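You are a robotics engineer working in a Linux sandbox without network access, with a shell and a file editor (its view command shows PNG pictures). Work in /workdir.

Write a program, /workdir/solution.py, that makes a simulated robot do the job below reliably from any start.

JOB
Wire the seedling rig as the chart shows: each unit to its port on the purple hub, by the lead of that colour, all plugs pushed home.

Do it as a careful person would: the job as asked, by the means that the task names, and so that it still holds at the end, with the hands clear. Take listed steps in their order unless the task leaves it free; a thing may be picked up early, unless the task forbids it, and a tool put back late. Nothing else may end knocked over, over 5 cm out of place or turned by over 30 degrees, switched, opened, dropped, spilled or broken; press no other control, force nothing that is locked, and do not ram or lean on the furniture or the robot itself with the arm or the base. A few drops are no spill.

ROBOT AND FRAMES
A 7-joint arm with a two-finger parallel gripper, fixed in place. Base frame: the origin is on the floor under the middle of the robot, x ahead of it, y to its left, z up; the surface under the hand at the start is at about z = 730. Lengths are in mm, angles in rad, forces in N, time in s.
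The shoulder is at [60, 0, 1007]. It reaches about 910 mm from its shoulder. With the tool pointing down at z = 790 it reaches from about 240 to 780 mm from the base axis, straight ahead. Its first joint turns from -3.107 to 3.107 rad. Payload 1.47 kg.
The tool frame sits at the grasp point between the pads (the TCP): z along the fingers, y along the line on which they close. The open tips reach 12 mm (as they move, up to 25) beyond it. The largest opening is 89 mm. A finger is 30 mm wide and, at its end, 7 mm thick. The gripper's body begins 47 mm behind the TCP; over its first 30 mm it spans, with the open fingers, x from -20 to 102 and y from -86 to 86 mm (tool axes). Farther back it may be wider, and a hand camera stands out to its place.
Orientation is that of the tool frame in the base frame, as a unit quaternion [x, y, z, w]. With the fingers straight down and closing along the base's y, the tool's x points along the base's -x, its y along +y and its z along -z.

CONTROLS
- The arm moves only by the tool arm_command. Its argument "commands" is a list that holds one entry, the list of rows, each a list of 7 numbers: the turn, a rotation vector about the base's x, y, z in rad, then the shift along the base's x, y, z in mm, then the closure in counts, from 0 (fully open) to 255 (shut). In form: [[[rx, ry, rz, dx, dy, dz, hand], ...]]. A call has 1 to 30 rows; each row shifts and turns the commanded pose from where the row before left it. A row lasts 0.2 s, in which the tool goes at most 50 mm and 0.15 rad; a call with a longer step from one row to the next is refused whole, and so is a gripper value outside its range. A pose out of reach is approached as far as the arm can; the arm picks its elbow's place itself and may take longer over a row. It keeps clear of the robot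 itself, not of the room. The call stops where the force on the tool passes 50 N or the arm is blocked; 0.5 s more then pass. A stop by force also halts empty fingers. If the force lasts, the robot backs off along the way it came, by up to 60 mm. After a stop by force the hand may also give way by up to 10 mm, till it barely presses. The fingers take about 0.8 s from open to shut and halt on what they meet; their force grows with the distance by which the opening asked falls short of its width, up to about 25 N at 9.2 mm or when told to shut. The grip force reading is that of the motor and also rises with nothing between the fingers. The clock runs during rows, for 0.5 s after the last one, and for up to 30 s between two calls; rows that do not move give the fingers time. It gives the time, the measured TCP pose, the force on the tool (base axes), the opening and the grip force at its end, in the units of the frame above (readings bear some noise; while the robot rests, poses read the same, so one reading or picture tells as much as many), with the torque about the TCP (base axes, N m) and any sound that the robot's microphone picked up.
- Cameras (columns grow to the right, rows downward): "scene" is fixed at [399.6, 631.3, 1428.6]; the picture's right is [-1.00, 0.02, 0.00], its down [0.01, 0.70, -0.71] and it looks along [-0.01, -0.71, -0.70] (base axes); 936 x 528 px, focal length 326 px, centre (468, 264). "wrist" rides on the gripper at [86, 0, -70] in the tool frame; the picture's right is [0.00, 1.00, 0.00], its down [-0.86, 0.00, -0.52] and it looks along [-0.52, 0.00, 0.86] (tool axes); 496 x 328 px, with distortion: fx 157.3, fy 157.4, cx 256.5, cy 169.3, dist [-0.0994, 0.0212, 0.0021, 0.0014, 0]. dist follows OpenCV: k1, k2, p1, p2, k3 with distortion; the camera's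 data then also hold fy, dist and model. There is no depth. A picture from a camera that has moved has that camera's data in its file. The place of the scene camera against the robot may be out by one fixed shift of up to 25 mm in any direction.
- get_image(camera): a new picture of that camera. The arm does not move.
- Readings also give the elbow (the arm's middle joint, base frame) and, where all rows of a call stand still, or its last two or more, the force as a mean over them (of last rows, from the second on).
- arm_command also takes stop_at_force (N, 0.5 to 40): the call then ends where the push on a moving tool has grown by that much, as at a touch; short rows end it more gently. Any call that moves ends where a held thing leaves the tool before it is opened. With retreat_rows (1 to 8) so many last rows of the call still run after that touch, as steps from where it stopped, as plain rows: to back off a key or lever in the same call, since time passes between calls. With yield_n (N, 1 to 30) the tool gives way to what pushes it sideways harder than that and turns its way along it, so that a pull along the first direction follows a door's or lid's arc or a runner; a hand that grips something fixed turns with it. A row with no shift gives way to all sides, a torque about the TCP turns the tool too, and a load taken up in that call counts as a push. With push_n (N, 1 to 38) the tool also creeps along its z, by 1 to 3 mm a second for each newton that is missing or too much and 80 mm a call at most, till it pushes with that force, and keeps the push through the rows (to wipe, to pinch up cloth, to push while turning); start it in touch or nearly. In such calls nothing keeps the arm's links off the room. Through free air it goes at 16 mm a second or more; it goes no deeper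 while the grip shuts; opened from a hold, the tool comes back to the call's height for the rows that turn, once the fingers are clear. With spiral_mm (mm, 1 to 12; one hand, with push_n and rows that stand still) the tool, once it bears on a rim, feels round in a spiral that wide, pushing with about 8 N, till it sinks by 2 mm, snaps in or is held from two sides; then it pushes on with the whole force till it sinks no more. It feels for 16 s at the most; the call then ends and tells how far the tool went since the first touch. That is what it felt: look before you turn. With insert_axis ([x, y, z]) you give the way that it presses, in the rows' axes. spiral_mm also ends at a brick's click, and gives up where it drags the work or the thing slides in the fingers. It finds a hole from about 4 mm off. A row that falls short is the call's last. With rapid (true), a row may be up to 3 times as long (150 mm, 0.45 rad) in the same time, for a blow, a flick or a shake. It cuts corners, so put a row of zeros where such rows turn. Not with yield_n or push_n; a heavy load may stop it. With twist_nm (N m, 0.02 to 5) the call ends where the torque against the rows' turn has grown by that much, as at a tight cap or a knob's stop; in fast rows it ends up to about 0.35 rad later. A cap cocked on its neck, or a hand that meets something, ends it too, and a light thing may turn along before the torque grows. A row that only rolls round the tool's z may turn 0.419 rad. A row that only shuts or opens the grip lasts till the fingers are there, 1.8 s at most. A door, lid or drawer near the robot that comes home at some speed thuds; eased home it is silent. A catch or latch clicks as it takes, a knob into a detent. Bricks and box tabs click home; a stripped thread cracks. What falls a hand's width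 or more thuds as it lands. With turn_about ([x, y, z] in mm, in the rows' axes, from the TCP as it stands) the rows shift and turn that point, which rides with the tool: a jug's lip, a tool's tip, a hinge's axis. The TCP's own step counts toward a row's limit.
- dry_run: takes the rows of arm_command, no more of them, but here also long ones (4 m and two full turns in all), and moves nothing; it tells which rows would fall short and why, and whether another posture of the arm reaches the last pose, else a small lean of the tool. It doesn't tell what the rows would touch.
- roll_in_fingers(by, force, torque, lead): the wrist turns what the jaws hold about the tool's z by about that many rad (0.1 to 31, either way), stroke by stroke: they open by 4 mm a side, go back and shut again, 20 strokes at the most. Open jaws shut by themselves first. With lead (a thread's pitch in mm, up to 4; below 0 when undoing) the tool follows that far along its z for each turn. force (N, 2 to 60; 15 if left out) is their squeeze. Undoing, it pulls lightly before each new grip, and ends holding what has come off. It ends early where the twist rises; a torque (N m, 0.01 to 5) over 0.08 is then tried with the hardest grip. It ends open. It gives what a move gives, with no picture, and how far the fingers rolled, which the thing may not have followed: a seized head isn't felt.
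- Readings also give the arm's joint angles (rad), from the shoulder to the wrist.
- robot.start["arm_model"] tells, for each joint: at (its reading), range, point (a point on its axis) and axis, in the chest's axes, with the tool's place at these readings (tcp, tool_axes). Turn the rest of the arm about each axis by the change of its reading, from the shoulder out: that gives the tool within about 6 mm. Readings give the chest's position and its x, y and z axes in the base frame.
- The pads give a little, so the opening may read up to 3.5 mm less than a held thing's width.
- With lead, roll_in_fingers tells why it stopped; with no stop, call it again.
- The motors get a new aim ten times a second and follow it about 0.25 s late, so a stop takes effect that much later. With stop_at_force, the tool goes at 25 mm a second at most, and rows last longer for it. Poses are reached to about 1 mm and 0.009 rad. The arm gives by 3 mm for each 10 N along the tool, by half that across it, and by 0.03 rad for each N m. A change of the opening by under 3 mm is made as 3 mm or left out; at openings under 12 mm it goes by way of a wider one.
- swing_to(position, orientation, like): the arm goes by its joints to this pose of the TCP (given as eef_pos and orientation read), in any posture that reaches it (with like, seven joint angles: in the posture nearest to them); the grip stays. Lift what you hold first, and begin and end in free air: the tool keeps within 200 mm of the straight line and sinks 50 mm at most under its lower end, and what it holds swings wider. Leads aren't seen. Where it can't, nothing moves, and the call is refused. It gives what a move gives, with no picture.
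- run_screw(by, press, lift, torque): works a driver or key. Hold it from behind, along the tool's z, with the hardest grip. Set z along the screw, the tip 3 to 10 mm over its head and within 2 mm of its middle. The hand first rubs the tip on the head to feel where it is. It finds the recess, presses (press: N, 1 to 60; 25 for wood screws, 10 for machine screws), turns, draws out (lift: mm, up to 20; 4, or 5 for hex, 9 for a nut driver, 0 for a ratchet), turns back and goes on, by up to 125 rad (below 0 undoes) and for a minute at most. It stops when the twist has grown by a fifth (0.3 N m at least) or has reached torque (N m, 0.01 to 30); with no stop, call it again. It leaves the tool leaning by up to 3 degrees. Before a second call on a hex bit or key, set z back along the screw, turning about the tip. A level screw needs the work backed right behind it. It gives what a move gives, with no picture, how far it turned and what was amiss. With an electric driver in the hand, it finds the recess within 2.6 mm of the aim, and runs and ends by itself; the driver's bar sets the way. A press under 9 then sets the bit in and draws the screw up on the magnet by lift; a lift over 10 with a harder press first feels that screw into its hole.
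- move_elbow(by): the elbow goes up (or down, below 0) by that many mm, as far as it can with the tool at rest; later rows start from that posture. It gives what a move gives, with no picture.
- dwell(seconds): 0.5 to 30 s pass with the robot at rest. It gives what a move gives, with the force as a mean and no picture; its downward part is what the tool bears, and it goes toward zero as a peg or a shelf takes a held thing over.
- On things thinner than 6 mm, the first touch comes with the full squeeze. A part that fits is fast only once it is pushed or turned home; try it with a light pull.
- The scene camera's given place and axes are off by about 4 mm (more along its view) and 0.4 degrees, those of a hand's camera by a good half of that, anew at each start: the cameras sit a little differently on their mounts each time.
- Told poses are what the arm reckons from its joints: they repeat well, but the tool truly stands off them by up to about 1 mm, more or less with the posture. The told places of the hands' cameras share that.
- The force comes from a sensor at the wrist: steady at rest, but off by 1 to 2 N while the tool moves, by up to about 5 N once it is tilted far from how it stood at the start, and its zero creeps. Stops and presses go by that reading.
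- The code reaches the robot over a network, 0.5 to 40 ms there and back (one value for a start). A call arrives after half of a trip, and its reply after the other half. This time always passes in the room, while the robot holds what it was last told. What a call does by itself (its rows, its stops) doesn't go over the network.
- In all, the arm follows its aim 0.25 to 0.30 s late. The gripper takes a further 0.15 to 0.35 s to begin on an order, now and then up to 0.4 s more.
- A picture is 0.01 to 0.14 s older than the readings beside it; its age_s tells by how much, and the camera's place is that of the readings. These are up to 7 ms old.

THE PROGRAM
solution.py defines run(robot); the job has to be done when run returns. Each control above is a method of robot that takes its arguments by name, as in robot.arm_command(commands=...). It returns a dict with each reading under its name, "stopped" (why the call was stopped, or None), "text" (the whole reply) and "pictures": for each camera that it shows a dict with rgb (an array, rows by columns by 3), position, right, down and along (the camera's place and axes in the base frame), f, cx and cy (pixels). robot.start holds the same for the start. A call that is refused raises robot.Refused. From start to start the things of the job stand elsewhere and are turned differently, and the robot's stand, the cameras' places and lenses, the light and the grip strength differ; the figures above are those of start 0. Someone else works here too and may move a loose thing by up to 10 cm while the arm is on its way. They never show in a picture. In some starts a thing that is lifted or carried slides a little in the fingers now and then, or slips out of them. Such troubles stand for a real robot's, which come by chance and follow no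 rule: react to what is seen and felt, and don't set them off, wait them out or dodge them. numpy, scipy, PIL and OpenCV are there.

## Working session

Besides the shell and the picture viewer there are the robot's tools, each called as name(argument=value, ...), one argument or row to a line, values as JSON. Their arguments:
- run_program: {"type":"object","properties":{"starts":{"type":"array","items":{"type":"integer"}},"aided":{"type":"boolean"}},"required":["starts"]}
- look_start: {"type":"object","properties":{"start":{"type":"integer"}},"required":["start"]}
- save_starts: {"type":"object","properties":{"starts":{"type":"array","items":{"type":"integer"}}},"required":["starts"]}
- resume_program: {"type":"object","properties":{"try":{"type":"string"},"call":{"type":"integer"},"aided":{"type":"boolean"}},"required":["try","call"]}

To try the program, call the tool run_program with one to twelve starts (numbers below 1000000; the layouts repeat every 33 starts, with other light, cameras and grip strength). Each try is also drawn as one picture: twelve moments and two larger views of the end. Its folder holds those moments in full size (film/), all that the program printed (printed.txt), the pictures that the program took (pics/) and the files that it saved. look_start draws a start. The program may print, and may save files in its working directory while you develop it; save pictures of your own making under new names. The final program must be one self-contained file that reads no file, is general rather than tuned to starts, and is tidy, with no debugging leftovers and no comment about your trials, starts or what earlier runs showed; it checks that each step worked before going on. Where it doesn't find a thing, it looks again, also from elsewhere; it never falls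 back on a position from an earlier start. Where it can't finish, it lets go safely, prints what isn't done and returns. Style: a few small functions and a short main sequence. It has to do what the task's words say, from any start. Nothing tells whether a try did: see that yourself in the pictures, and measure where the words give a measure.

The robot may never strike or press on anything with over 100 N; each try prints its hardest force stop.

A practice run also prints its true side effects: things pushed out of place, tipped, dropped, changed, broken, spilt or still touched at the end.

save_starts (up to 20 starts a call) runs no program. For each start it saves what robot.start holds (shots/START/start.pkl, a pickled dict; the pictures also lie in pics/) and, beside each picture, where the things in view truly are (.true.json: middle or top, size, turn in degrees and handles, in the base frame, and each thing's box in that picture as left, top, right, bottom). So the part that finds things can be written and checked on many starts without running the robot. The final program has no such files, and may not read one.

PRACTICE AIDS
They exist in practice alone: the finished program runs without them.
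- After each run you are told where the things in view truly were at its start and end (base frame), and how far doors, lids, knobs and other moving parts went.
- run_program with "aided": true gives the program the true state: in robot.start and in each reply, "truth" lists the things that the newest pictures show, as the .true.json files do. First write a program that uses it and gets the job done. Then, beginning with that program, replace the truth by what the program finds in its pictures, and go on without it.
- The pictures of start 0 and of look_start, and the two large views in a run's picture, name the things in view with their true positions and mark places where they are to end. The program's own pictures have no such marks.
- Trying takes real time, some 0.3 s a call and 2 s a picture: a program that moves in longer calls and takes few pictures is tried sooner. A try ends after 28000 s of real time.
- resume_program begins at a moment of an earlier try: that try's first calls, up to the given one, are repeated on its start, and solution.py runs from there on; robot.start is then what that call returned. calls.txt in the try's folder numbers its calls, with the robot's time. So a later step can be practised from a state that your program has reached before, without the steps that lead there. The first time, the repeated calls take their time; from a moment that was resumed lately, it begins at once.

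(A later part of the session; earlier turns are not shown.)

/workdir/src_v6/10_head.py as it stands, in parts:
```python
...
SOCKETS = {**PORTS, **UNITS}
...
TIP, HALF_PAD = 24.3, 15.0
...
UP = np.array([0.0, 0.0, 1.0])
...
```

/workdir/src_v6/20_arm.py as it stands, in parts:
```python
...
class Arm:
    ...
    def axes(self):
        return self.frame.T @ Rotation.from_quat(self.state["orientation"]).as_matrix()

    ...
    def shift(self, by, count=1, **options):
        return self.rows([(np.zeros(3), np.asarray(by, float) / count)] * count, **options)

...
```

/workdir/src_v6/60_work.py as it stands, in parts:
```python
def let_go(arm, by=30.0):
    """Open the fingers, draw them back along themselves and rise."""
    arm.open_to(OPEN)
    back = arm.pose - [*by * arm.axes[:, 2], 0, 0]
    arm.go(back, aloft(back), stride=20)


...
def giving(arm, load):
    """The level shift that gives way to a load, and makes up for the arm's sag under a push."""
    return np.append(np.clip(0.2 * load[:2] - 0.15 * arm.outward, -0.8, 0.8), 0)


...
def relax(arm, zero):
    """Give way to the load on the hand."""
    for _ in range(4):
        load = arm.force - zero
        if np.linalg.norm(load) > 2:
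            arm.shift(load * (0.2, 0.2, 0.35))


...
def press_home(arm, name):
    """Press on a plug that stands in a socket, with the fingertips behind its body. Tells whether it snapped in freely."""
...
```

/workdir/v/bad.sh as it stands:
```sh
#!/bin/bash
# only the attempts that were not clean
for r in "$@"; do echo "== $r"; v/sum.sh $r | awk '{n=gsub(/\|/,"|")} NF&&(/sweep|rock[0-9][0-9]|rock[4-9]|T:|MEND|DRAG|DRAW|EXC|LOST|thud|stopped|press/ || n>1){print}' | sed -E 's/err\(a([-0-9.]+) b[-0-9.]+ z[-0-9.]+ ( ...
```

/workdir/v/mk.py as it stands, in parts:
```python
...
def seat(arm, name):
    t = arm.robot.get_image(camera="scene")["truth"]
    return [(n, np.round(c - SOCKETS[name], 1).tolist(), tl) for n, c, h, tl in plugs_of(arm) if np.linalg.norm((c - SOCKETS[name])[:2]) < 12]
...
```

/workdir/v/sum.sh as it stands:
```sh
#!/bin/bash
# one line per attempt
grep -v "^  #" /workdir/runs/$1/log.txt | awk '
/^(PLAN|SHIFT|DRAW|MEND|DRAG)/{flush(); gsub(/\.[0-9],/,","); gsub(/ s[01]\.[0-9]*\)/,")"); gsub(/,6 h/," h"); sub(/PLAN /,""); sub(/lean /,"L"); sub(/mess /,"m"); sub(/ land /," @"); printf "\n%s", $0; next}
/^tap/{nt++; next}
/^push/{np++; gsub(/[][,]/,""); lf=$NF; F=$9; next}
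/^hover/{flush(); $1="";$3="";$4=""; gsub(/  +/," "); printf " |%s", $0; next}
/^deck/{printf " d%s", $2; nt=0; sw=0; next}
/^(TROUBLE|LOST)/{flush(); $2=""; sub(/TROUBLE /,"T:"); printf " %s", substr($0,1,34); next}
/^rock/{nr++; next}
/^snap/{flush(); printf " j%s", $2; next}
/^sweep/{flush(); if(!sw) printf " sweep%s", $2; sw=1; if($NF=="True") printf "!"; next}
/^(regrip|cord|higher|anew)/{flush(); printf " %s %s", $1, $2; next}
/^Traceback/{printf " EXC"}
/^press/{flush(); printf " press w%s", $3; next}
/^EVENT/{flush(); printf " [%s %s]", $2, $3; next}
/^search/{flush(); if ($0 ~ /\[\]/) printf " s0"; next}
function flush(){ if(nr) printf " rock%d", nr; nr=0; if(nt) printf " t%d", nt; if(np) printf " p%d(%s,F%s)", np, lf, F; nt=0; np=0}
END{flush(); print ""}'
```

View /workdir/v/a.png

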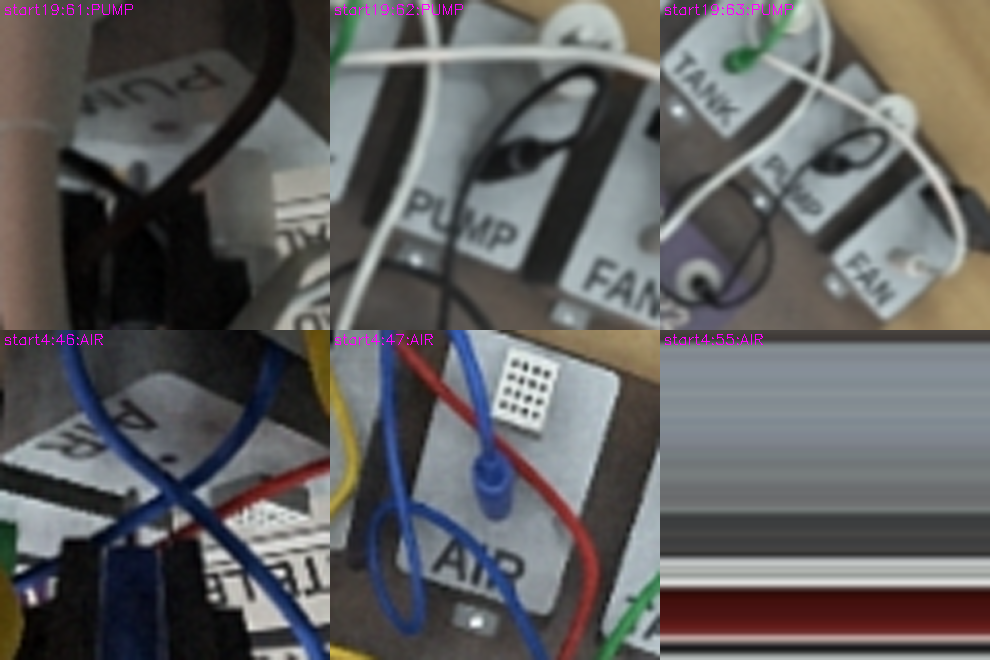

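```bash
cd /workdir && cat > v/e1.py <<'EOF'
def experiment(arm):
    name = min(SOCKETS, key=lambda n: np.linalg.norm(SOCKETS[n][:2] - (arm.place + TIP * arm.axes[:, 2])[:2]))
    print(name, seat(arm, name), np.round(arm.place, 1), np.round(arm.force, 1))
    arm.aim = arm.place, arm.axes
    for i in range(8):
        load = arm.force
        if load[2] > 24: break
        arm.shift(giving(arm, load) - 0.8 * UP)
        print(seat(arm, name), np.round(arm.place, 1), np.round(arm.force, 1), arm.state.get("heard"))
    relax(arm, np.zeros(3)); let_go(arm)
    print("after", seat(arm, name))
    print(press_home(arm, name), arm.snapped, arm.pops, seat(arm, name))
EOF
python3 v/mk.py 024_start4 255 v/e1.py
```

```text
(no output)
```

resume_program(
  try="024_start4",
  call=682,
  aided=true,
)

```text
start 4: the program ran to its end; ended at 926 s after 68 calls; force stops 0; side effects: none; picture: runs/025_start4/film.png
truly, at the start (base frame, mm): red lead middle [202.0, 539.0, 732.0]; red plug middle [96.0, 481.0, 736.0], turned 120.0 degrees; red plug middle [114.0, 449.0, 736.0], turned 120.0 degrees; yellow lead middle [583.0, 65.0, 732.0]; yellow plug middle [460.0, 61.0, 736.0], turned 101.0 degrees; yellow plug middle [467.0, 24.0, 736.0], turned 101.0 degrees; blue lead middle [740.0, -9.0, 732.0]; blue plug middle [619.0, -37.0, 736.0], turned 112.0 degrees; blue plug middle [633.0, -72.0, 736.0], turned 112.0 degrees; green lead middle [198.0, 654.0, 732.0]; green plug middle [103.0, 576.0, 736.0], turned 139.0 degrees; green plug middle [132.0, 551.0, 736.0], turned 139.0 degrees; black lead middle [148.0, 719.0, 732.0]; black plug middle [51.0, 647.0, 736.0], turned 136.0 degrees; black plug middle [78.0, 620.0, 736.0], turned 136.0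 degrees; white lead middle [717.0, 218.0, 732.0]
truly, at the end (base frame, mm): red lead middle [375.0, 462.0, 815.0]; red plug middle [303.0, 537.0, 781.0], turned -22.0 degrees; red plug middle [351.0, 360.0, 782.0], turned 101.0 degrees; yellow lead middle [328.0, 433.0, 792.0]; yellow plug middle [289.0, 423.0, 781.0], turned 106.0 degrees; yellow plug middle [354.0, 486.0, 782.0], turned -153.0 degrees; blue lead middle [376.0, 416.0, 789.0]; blue plug middle [382.0, 330.0, 782.0], turned 172.0 degrees; blue plug middle [405.0, 435.0, 781.0], turned -55.0 degrees; green lead middle [359.0, 344.0, 801.0]; green plug middle [456.0, 384.0, 781.0], turned 138.0 degrees; green plug middle [319.0, 392.0, 781.0], turned 118.0 degrees; black lead middle [148.0, 719.0, 732.0]; black plug middle [51.0, 647.0, 736.0], turned 136.0 degrees; black plug middle [78.0, 620.0, 736.0], turned 136.0 degrees; white lead middle [463.0, 309.0, 809.0]
AIR [('blue', [1.0, -0.5, 13.0], 1)] [76.3 53.7 71.1] [-0.1 -0.4 13.1]
[('blue', [1.0, -0.5, 13.0], 1)] [76.3 53.7 71. ] [-1.1 -0.2 15.7] None
[('blue', [1.0, -0.5, 12.0], 1)] [76.2 53.7 70.9] [-0.1  0.1 16.9] None
[('blue', [1.0, -0.5, 12.0], 1)] [76.2 53.7 70.9] [ 0.   0.1 16.7] None
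[('blue', [0.3, -1.2, 12.0], 1)] [76.1 53.6 70.7] [-1.   0.  18.4] None
[('blue', [0.3, -1.2, 12.0], 1)] [76.  53.7 70.6] [-1.1 -1.3 20.2] None
[('blue', [0.3, -1.2, 12.0], 1)] [76.  53.6 70.6] [ 0.   0.3 19.9] None
[('blue', [0.3, -1.2, 12.0], 1)] [75.9 53.8 70.7] [ 0.1 -0.7 21. ] None
[('blue', [0.3, -1.2, 12.0], 1)] [76.  53.7 70.5] [-1.5 -0.3 23.1] None
after [('blue', [1.0, -0.5, 12.0], 1)]
False False 0 [('blue', [1.0, -0.5, 11.0], 1)]
```

```bash
cd /workdir && python3 v/t17.py 024 | grep -v "^None\|^[012] tap" | cut -c1-150; W=900 v/bad.sh 024_start18 | grep "green B" | cut -c250-900; W=900 v/bad.sh 024_start6 | tail -3; W=600 v/bad.sh 024_start23 | tail -4 | cut -c1-200
```

```text
plain 94 Counter({0: 77, 1: 17})
0 press 18 B green 45 [(3.2, 13.8), (3.0, 15.2), (2.3, 14.8), (0.0, 15.6)] 3.5
0 regrip 20 P2 black 30 [(1.9, 2.2), (2.0, 7.1), (1.3, 7.8), (0.0, 7.8)] 1.9
0 regrip 22 C red 52 [(4.9, 11.9), (4.3, 13.9), (4.0, 15.3), (0.0, 9.8)] 5.4
0 regrip 23 SOIL red 45 [(4.1, 16.6), (4.1, 16.6), (4.1, 18.4), (0.0, 12.4)] 6.0
0 regrip 23 A yellow 38 [(4.7, 9.4), (4.0, 10.8), (4.0, 12.5), (0.0, 6.5)] 5.2
0 regrip 24 D blue 38 [(1.0, 0.0), (0.9, 1.6), (0.6, 5.4), (0.0, 4.9)] 1.0
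0 regrip 6 TANK green 52 [(4.3, 16.5), (4.2, 17.4), (4.1, 18.7), (0.0, 14.6)] 6.4
1 regrip 1 P2 black 45 [(1.6, 3.2), (1.5, 4.9), (1.5, 6.6), (0.0, 7.9)] 1.5
1 regrip 16 P2 black 38 [(3.7, 10.5), (3.2, 14.3), (3.3, 14.2), (0.0, 11.2)] 4.3
1 regrip 18 C red 58 [(3.1, 10.5), (3.0, 11.6), (2.7, 13.7), (0.0, 7.7)] 3.2
1 regrip 19 P2 black 30 [(4.1, 16.5), (3.9, 18.9), (3.8, 19.8), (0.0, 13.7)] 5.4
1 regrip 20 C red 30 [(3.8, 12.1), (3.3, 13.9), (3.1, 14.2), (0.0, 10.4)] 4.4
1 regrip 22 LIGHT yellow 52 [(0.1, 1.7), (0.0, 3.4), (0.1, 4.7), (0.0, 6.9)] 0.1
1 regrip 22 D blue 38 [(0.1, 1.2), (0.1, 3.8), (0.1, 4.8), (0.0, 7.8)] 0.1
1 regrip 23 P2 black 52 [(3.9, 11.9), (3.6, 12.3), (3.4, 13.5), (0.0, 8.2)] 4.0
1 regrip 25 C red 30 [(3.9, 9.3), (3.7, 12.0), (3.2, 14.1), (0.0, 7.5)] 4.0
1 regrip 4 D blue 30 [(1.5, 3.7), (1.5, 7.1), (1.2, 7.8), (0.0, 7.7)] 1.5
-0.1 t1 sweep25! t1 p20(4.0,F23.5) rg11.9 p11(5.9,F22.7) anew  | 32 tilt2 d-1.2 t1 sweep12 t1 p21(4.4,F20.5) rg11.9 p9(5.8,F19.4) [snap] p1(5.3,F22.3) j0.5 [pop] | 33 tilt1 d0.2 t1 sweep40!! t1 p18(4.4,F20.0) rg11.9 p12(5.7,F22.6) anew  | 34 tilt1 d-0.3 t1 sweep25 t1 p18(4.2,F22.1) rg11.9 p11(5.8,F22.0) press w6.5 p9(10.9,F14.8) [snap] p1(8.6,F15.6) j2.3
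== 024_start6
red SOIL (-32,349 h1.02) L58 m0.06 @0 T: something lies under the finger
blue D (-128,-210 h2.53) L58 @238.0 | 46 tilt1 d1.3 t1 p23(4.3,F21.2) rg12.1 p14(6.1,F20.2) T: the hand is not where it was se
white FAN (-101,266 h1.67) L58 m0.33 @0 T: something lies under the finger
blue D (7,-434 h-2.83) L30 m0.3 @-282.0 T: the arm can't bring the plug th
blue D (-114,-22 h2.94) L38 @-282.0 | 74 tilt18 d1.2 t28 p4(14.9,F7.7) T: the pin did not find the hole
blue D (-148,2 h-2.10) L52 m0.01 @-282.0 | 77 tilt3 d-2.0 rock8 t1 p23(5.9,F15.1) [snap] p1(2.4,F8.7) j3.6
```

```bash
cd /workdir && ./b.sh && wc -l src/*.py final.py && cat src/10_head.py src/20_arm.py
```

```text
1289 final.py
   148 src/10_head.py
   275 src/20_arm.py
   121 src/30_rig.py
   106 src/40_see.py
   172 src/50_plan.py
   490 src/60_work.py
    66 src/dev.py
    21 src/x_collect.py
  1289 final.py
  2688 total
"""Wire the seedling rig.

The sockets face up and the leads lie flat. A plug is therefore taken with the hand leaning far
over its cord, swung upright and pushed in by feel until it snaps. A plug that can't be taken that
way where it lies is first laid on the free strip of bench in front of the rig.

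Once the rig is found, all is reckoned in its frame: x from the row of ports toward the units, y to
the left, z up from the bench. A pose is (x, y, z, heading, lean) of the TCP: the hand camera is on
the side of the heading, and with a positive lean the fingers point that way.
"""
import itertools
from collections import namedtuple

import cv2
import numpy as np
from scipy.optimize import least_squares
from scipy.spatial.transform import Rotation

# The chart: lead, unit, port.
CHART = [("red", "SOIL", "C"), ("yellow", "LIGHT", "A"), ("green", "TANK", "B"),
         ("white", "FAN", "P1"), ("blue", "AIR", "D"), ("black", "PUMP", "P2")]

# The rig.
BENCH_Z, BOARD, DECK = 730.0, 12.0, 40.0
PORTS = {name: np.array([0.0, 110 - 44 * i, DECK]) for i, name in enumerate("A B C D P1 P2".split())}
UNITS = {name: np.array([91.0, 180 - 72 * i, DECK])
         for i, name in enumerate("SOIL LIGHT AIR TANK PUMP FAN".split())}
SOCKETS = {**PORTS, **UNITS}

# A plug: the radius and length of its body, the length of its strain relief, the radius of its
# cord and the length of its pin.
RADIUS, BODY, RELIEF, CORD = 6.0, 26.0, 10.0, 1.75
PIN = {"red": 14.0, "yellow": 14.0, "green": 14.0, "blue": 14.0, "white": 10.0, "black": 10.0}
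Plug = namedtuple("Plug", "place heading score")

# The scores above which a match is plainly a plug, and may be one.
PLAIN, DOUBTFUL = 0.82, 0.76

# How a colour differs from the bench's (see shades), and the share of that which greys reach too.
HUES = {"red": (0.69, 0.24, 0.05), "yellow": (-0.02, -0.55, 0.05), "green": (-0.83, -0.21, 0.15),
        "blue": (-0.42, 0.77, 0.4), "grey": (-0.16, 0.28, 0.0)}

# The hand, in the tool frame.
TIP, HALF_PAD = 24.3, 15.0
HAND = np.array([(x, side * y, z) for side in (-1, 0, 1) for x, y, z in [
    (18, 27, -20), (-18, 27, -20), (10, 65, -55), (-10, 65, -55), (24, 45, -47), (-24, 45, -47),
    (-55, 25, -80), (-55, 25, -120), (100, 14, -66), (112, 14, -86), (79, 14, -78),
    (37, 45, -150), (-37, 45, -150)]], float)
FINGERS = np.array(list(itertools.product((-HALF_PAD, 0, HALF_PAD), (-20, -12, 0, 12, 20), (TIP, 14, 4))))

# The leans for taking a plug that is to be pushed in, best first, and how far behind its middle it is held.
LEANS, BEHIND = np.radians([58, 52, 45, 38, 30]), 8.5

# The openings with which the fingers come and go, and with which they slip in beside a plug.
OPEN, NARROW = 24.0, 17.0

# The middle of the free strip of bench, and the height from which a lead hangs clear of it.
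STRIP, HANG = -130.0, 440.0

# A plug has a cord under its shoulder if it snaps with neither this jump nor less than this force.
JUMP, EASY = 1.7, 10.5

# How far round a socket the pin sweeps cords away, try by try.
SWEEPS = (0, 12, 12, 25, 12, 40, 25)

UP = np.array([0.0, 0.0, 1.0])

# How far above home a plug meets its catch, and the steps in which one that is askew is rocked to get there.
CATCH, ROCKS = 6.8, np.radians([-2.5] * 5 + [2.5] * 8 + [-2.5] * 3)

# Where the pin taps for a socket's hole, ahead and aside of its place. Plugs tend to lean one way in the grip.
TAPS = sorted(((1.6 * a + 0.8 * (b % 2) + 0.5, 1.4 * b) for a in range(-4, 5) for b in range(-2, 3)),
              key=lambda spot: np.hypot(spot[0] - 0.9, 2 * spot[1]))[:28]


class Trouble(Exception):
    """A step that could not be done as planned."""


class Lost(Trouble):
    """A plug that is nowhere to be taken."""


class Gone(Trouble):
    """A plug that no longer stands in its socket."""


def toward(heading):
    return np.array([np.cos(heading), np.sin(heading), 0.0])


def wrap(angle):
    return (angle + np.pi) % (2 * np.pi) - np.pi


def turn(vector):
    return Rotation.from_rotvec(vector).as_matrix()


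def axes_of(pose):
    """The tool's axes (as columns) at a pose."""
    out, c, s = toward(pose[3]), np.cos(pose[4]), np.sin(pose[4])
    return np.column_stack([c * out + s * UP, [out[1], -out[0], 0.0], s * out - c * UP])


def pose_with(point, place, heading, lean):
    """The pose that brings a point of the tool frame to a place."""
    pose = np.array([0.0, 0.0, 0.0, heading, lean])
    pose[:3] = place - axes_of(pose) @ point
    return pose


def raised(pose, by):
    return pose + [0, 0, by, 0, 0]


def frame_of(pose):
    return pose[:3], axes_of(pose)


def steps(start, poses, stride=35.0):
    """The way from a (place, axes) through some poses, cut into rows. Each turn goes the short way."""
    way = [start]
    for pose in poses:
        place, axes = way[-1]
        shift, spin = pose[:3] - place, Rotation.from_matrix(axes_of(pose) @ axes.T).as_rotvec()
        count = int(max(np.linalg.norm(shift) / stride, np.linalg.norm(spin) / 0.14)) + 1
        way += [(place + share * shift, turn(share * spin) @ axes) for share in np.arange(1, count + 1) / count]
    return way[1:]


def ground(points, reach=0.0):
    """The height of the highest part of the rig within reach of each point."""
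    x, y = points[..., 0], np.abs(points[..., 1])
    height = np.zeros(x.shape)
    for front, back, side, top in [(-53, 137, 222, BOARD), (-37, 19, 141, DECK), (63, 135, 208, DECK),
                                   (110, 135, 205, 84)]:
        height[(x > front - reach) & (x < back + reach) & (y < side + reach)] = top
    return height


def headroom(points, reach=0.0):
    """How far each point is above the rig, the bench and the leaning chart behind the rig."""
    behind = points[..., 0] + reach - 150
    chart = np.where((behind > 0) & (np.abs(points[..., 1]) < 340 + reach), np.minimum(2 * behind, 290), 0)
    return points[..., 2] - np.maximum(ground(points, reach), chart)


class Chain:
    """The arm's joints. Postures come in batches, so that many can be tried at once."""

    def __init__(self, start, origin, frame):
        model, chest = start["arm_model"], np.array(start["chest position"])
        self.zero, self.limits = np.array(model["at"]), np.array(model["range"])
        self.limits[1:4] = [(-1.0, 1.7), (-2.9, 2.9), (0.55, 3.0)]
        self.points = (np.array(model["point"]) + chest - origin) @ frame
        self.axes = np.array(model["axis"]) @ frame
        self.axes /= np.linalg.norm(self.axes, axis=1)[:, None]
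        self.tcp = (np.array(model["tcp"]) + chest - origin) @ frame
        self.tool = frame.T @ np.array(model["tool_axes"]).T
        self.shoulder, self.yaw = self.points[0], np.arctan2(frame[1, 0], frame[0, 0])
        self.pole = (np.array([-100.0, 175.0, 0.0]) - origin) @ frame

    def forward(self, postures):
        """The TCP, the tool's axes, and a point and the axis of each joint."""
        count = len(postures)
        turns = turn((self.axes * (postures - self.zero)[..., None]).reshape(-1, 3)).reshape(count, 7, 3, 3)
        axes, shift, points, ways = np.tile(np.eye(3), (count, 1, 1)), np.zeros((count, 3)), [], []
        for i in range(7):
            points.append(axes @ self.points[i] + shift)
            ways.append(axes @ self.axes[i])
            axes = axes @ turns[:, i]
            shift = points[-1] - axes @ self.points[i]
        return axes @ self.tcp + shift, axes @ self.tool, np.stack(points, 1), np.stack(ways, 1)

    def approach(self, postures, place, goal, rounds):
        """Least joint motion toward a place and axes, as the arm itself moves. Also tells who got there."""
        for _ in range(rounds):
            tcp, tool, points, ways = self.forward(postures)
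            spin = Rotation.from_matrix(goal @ tool.transpose(0, 2, 1)).as_rotvec()
            error = np.hstack([(place - tcp) / 300, spin])
            jacobian = np.concatenate([np.cross(ways, tcp[:, None] - points) / 300, ways], 2)
            square = jacobian.transpose(0, 2, 1) @ jacobian + 3e-4 * np.eye(6)
            change = (jacobian @ np.linalg.solve(square, error[..., None]))[..., 0]
            change /= np.maximum(1, np.abs(change).max(1) / 0.5)[:, None]
            postures = np.clip(postures + change, *self.limits.T)
        return postures, np.linalg.norm(error, axis=1) < 0.004

    def ease(self, postures):
        """How far (rad) each posture is from a joint's end; below 0 if the arm would hit something."""
        tcp, tool, points, _ = self.forward(postures)
        hand = tcp[:, None] + HAND @ tool.transpose(0, 2, 1)
        wrist = np.stack([points[:, 5], points[:, 6], tcp - 250 * tool[:, :, 2]], 1)
        clear = (headroom(hand, 4).min(1) > 8) & (headroom(wrist, 50).min(1) > 70) & (points[:, 3, 2] > self.shoulder[2])
        for parts, gap in ((hand, 120), (wrist, 150)):
            off = parts - self.shoulder
            off[..., 2] = np.maximum(off[..., 2] - 40, 0)
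            clear &= np.linalg.norm(off, axis=2).min(1) > gap
        parts = np.concatenate([hand, wrist, points[:, 3:4]], 1)
        clear &= np.linalg.norm((parts - self.pole)[..., :2], axis=2).min(1) > 130
        room = np.minimum(postures - self.limits[:, 0], self.limits[:, 1] - postures).min(1)
        return np.where(clear, room, -1.0)

    def follow(self, postures, way, least=0.0):
        """Where each posture at a way's first pose ends along it, and its least ease on it."""
        postures, ease = postures.copy(), np.ones(len(postures))
        for place, axes in steps(frame_of(way[0]), way[1:]):
            alive = np.flatnonzero(ease > least)
            if not len(alive):
                break
            after, reached = self.approach(postures[alive], place, axes, 3)
            smooth = reached & (np.abs(after - postures[alive]).max(1) < 0.45)
            ease[alive] = np.minimum(ease[alive], np.where(smooth, self.ease(after), -1.0))
            postures[alive] = after
        return postures, ease

    def postures(self, pose, present):
        """A spread of postures that reach a pose."""
        out = pose[:3] - 200 * axes_of(pose)[:, 2] - self.shoulder
        bearing = np.arctan2(out[1], out[0]) + self.yaw
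        seeds = [(bearing - elbow, 0.3, elbow, 2.0, roll, bend, spin) for elbow, roll, bend, spin
                 in itertools.product((-0.6, 0, 0.6), (-1.4, 0, 1.4), (-0.7, 1.0), (-2.0, 0, 2.0))]
        found, reached = self.approach(np.array([present] + seeds), *frame_of(pose), 25)
        found = found[reached & (self.ease(found) > 0.05) & (np.abs(found[:, 2]) < 1.6)]
        return found[np.unique(np.round(found[:, [2, 4, 6]] / (0.3, 2, 2)), axis=0, return_index=True)[1]]


class Arm:
    """The robot's controls, in the frame of the rig."""

    def __init__(self, robot):
        self.robot, self.state, self.closure, self.snapped, self.pops = robot, robot.start, 0, False, 0
        self.mount, self.tint, self.pin = np.zeros(6), np.zeros(3), np.zeros(3)
        self.set_frame(BENCH_Z * UP, 0.0)

    def set_frame(self, origin, yaw):
        self.origin, self.frame = origin, turn(yaw * UP)
        self.chain = Chain(self.robot.start, origin, self.frame)
        self.aim = self.place, self.axes

    @property
    def place(self):
        return (np.array(self.state["eef_pos"]) - self.origin) @ self.frame

    @property
    def axes(self):
        return self.frame.T @ Rotation.from_quat(self.state["orientation"]).as_matrix()

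    @property
    def pose(self):
        axes = self.axes
        return np.array([*self.place, np.arctan2(axes[0, 1], -axes[1, 1]), np.arctan2(axes[2, 0], -axes[2, 2])])

    @property
    def tip(self):
        """Where the pin is: a point that rides with the tool."""
        return self.place + self.axes @ self.pin

    @property
    def outward(self):
        """The level direction from the shoulder to the TCP."""
        off = (self.place - self.chain.shoulder)[:2]
        return off / np.linalg.norm(off)

    @property
    def posture(self):
        return np.array(self.state["joint angles"])

    @property
    def force(self):
        return np.array(self.state.get("mean force", self.state["ft_force"])) @ self.frame

    @property
    def width(self):
        return self.state["grip_width"]

    def listen(self, reply):
        """A plug snaps as it goes home, and pops as it comes out."""
        self.snapped |= "snap" in str(reply.get("heard"))
        self.pops += str(reply.get("heard")).count("pop")

    def take(self, reply):
        self.state = reply
        self.listen(reply)
        if reply["stopped"]:
            self.aim = self.place, self.axes

    def rows(self, moves, **options):
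        """Send (turn, shift) steps. Tells whether they all ran."""
        for first in range(0, len(moves), 30):
            rows = []
            for spin, shift in moves[first:first + 30]:
                self.aim = self.aim[0] + shift, turn(spin) @ self.aim[1]
                rows.append([*map(float, self.frame @ spin), *map(float, self.frame @ shift), self.closure])
            self.take(self.robot.arm_command(commands=[rows], **options))
            if self.state["stopped"]:
                return False
        return True

    def shift(self, by, count=1, **options):
        return self.rows([(np.zeros(3), np.asarray(by, float) / count)] * count, **options)

    def rest(self, count=2, **options):
        return self.shift([0, 0, 0], count, **options)

    def open_to(self, width):
        self.closure = int(round(255 * (1 - width / 89)))
        self.rest(1)

    def go(self, *poses, stride=35.0, **options):
        """Move along straight lines. Tells whether the move ran to its end."""
        way = [self.aim, *steps(self.aim, poses, stride)]
        return self.rows([(Rotation.from_matrix(b[1] @ a[1].T).as_rotvec(), b[0] - a[0])
                          for a, b in zip(way, way[1:])], **options)

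    def settle(self, pose):
        """Take out the last millimetre."""
        for _ in range(3):
            spin, shift = Rotation.from_matrix(axes_of(pose) @ self.axes.T).as_rotvec(), pose[:3] - self.place
            if np.linalg.norm(shift) > 8 or np.linalg.norm(spin) > 0.1:
                raise Trouble("the hand is not where it was sent")
            if np.linalg.norm(shift) < 0.5 and np.linalg.norm(spin) < 0.008:
                return
            self.rows([(0.8 * spin, 0.8 * shift)])

    def swing(self, posture):
        """Go to a posture by the joints. Tells whether the move ran to its end."""
        tcp, tool = (part[0] for part in self.chain.forward(posture[None])[:2])
        self.take(self.robot.swing_to(position=(self.origin + self.frame @ tcp).tolist(), like=posture.tolist(),
                                      orientation=Rotation.from_matrix(self.frame @ tool).as_quat().tolist()))
        if not self.state["stopped"]:
            self.aim = tcp, tool
        return not self.state["stopped"]

    def look(self):
        reply = self.robot.get_image(camera="wrist")
        self.listen(reply)
        return View(reply["pictures"]["wrist"], self.origin, self.frame, self.mount)


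def lowest(pose):
    """The height of the hand's lowest point at a pose."""
    parts = np.vstack([HAND, [(HALF_PAD, 0, TIP), (-HALF_PAD, 0, TIP)]])
    return pose[2] + (parts @ axes_of(pose)[2]).min()


def aloft(pose, height=135.0):
    """The pose, raised if need be till the hand clears the plugs and cords that stand on the rig."""
    return raised(pose, max(0.0, height - lowest(pose)))


def strain(postures, ease):
    """The cost of postures that have the elbow aside or come near a joint's end."""
    return 0.3 * np.abs(postures[:, 2]) + 4 * np.maximum(0.35 - ease, 0)


def best_posture(arm, pose):
    """The best (cost, posture) for a pose, or None."""
    found = arm.chain.postures(pose, arm.posture)
    if not len(found):
        return None
    cost = 0.15 * np.abs(found - arm.posture).max(1) + strain(found, arm.chain.ease(found))
    return cost.min(), found[cost.argmin()]


def routes(chain, ends):
    """Each (lift, postures) that joins two (pose, posture) ends by swings that stay above the cords."""
    for lift, perched in itertools.product((0, 60, 140, 240), (False, True)):
        first, last = (chain.follow(posture[None], [pose, raised(pose, lift)], -9)[0][0] if lift else posture
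                       for pose, posture in ends)
        perch = (first + last) / 2
        perch[1:4] = (-0.1, 0.0, 1.6)
        route = [first, perch, last] if perched else [first, last]
        between = np.vstack([np.linspace(a, b, 14)[1:] for a, b in zip(route, route[1:])])
        tcp, tool = chain.forward(between)[:2]
        hand = tcp[:, None] + np.vstack([HAND, TIP * UP]) @ tool.transpose(0, 2, 1)
        if hand[..., 2].min() > 115 and headroom(hand, 20).min() > 30 and chain.ease(between[3:]).min() > -1:
            yield lift, route[1:]


def travel(arm, pose, posture):
    """Bring the empty hand to a pose that is aloft, in the given posture."""
    for attempt in range(5):
        if lowest(arm.pose) < 130:
            arm.go(aloft(arm.pose))
        found = routes(arm.chain, ((arm.pose, arm.posture), (pose, posture)))
        lift, route = next(itertools.islice(found, attempt % 3, None), (0, []))
        try:
            if not route:
                arm.go(np.r_[(arm.place + (-60, 0, 400)) / 2, arm.pose[3], 0.0])
                continue
            if lift:
                arm.go(raised(arm.pose, lift))
            if not all(arm.swing(stage) for stage in route):
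                continue
        except arm.robot.Refused:
            continue
        if np.linalg.norm(arm.place - pose[:3]) < 3 or arm.go(pose) and np.linalg.norm(arm.place - pose[:3]) < 5:
            return
    raise Trouble("the arm found no way there")


def look_at(arm, spot, height=250.0, headings=None):
    """A picture from above a spot."""
    options = []
    for lean in (0.2, 0.5, 0.8):
        for heading in np.arange(8) * np.pi / 4 if headings is None else headings:
            eye = np.array([*spot[:2], height]) - toward(heading) * height * np.tan(lean - 0.2) * 0.8
            pose = aloft(pose_with(np.array([86.0, 0, -70]), eye, heading, lean))
            found = best_posture(arm, pose)
            if found:
                options.append((found[0] + lean, pose, found[1]))
        if options:
            break
    for _, pose, posture in sorted(options, key=lambda option: option[0])[:3]:
        try:
            travel(arm, pose, posture)
            return arm.look()
        except Trouble:
            continue
    raise Trouble("the camera can't get there")
```

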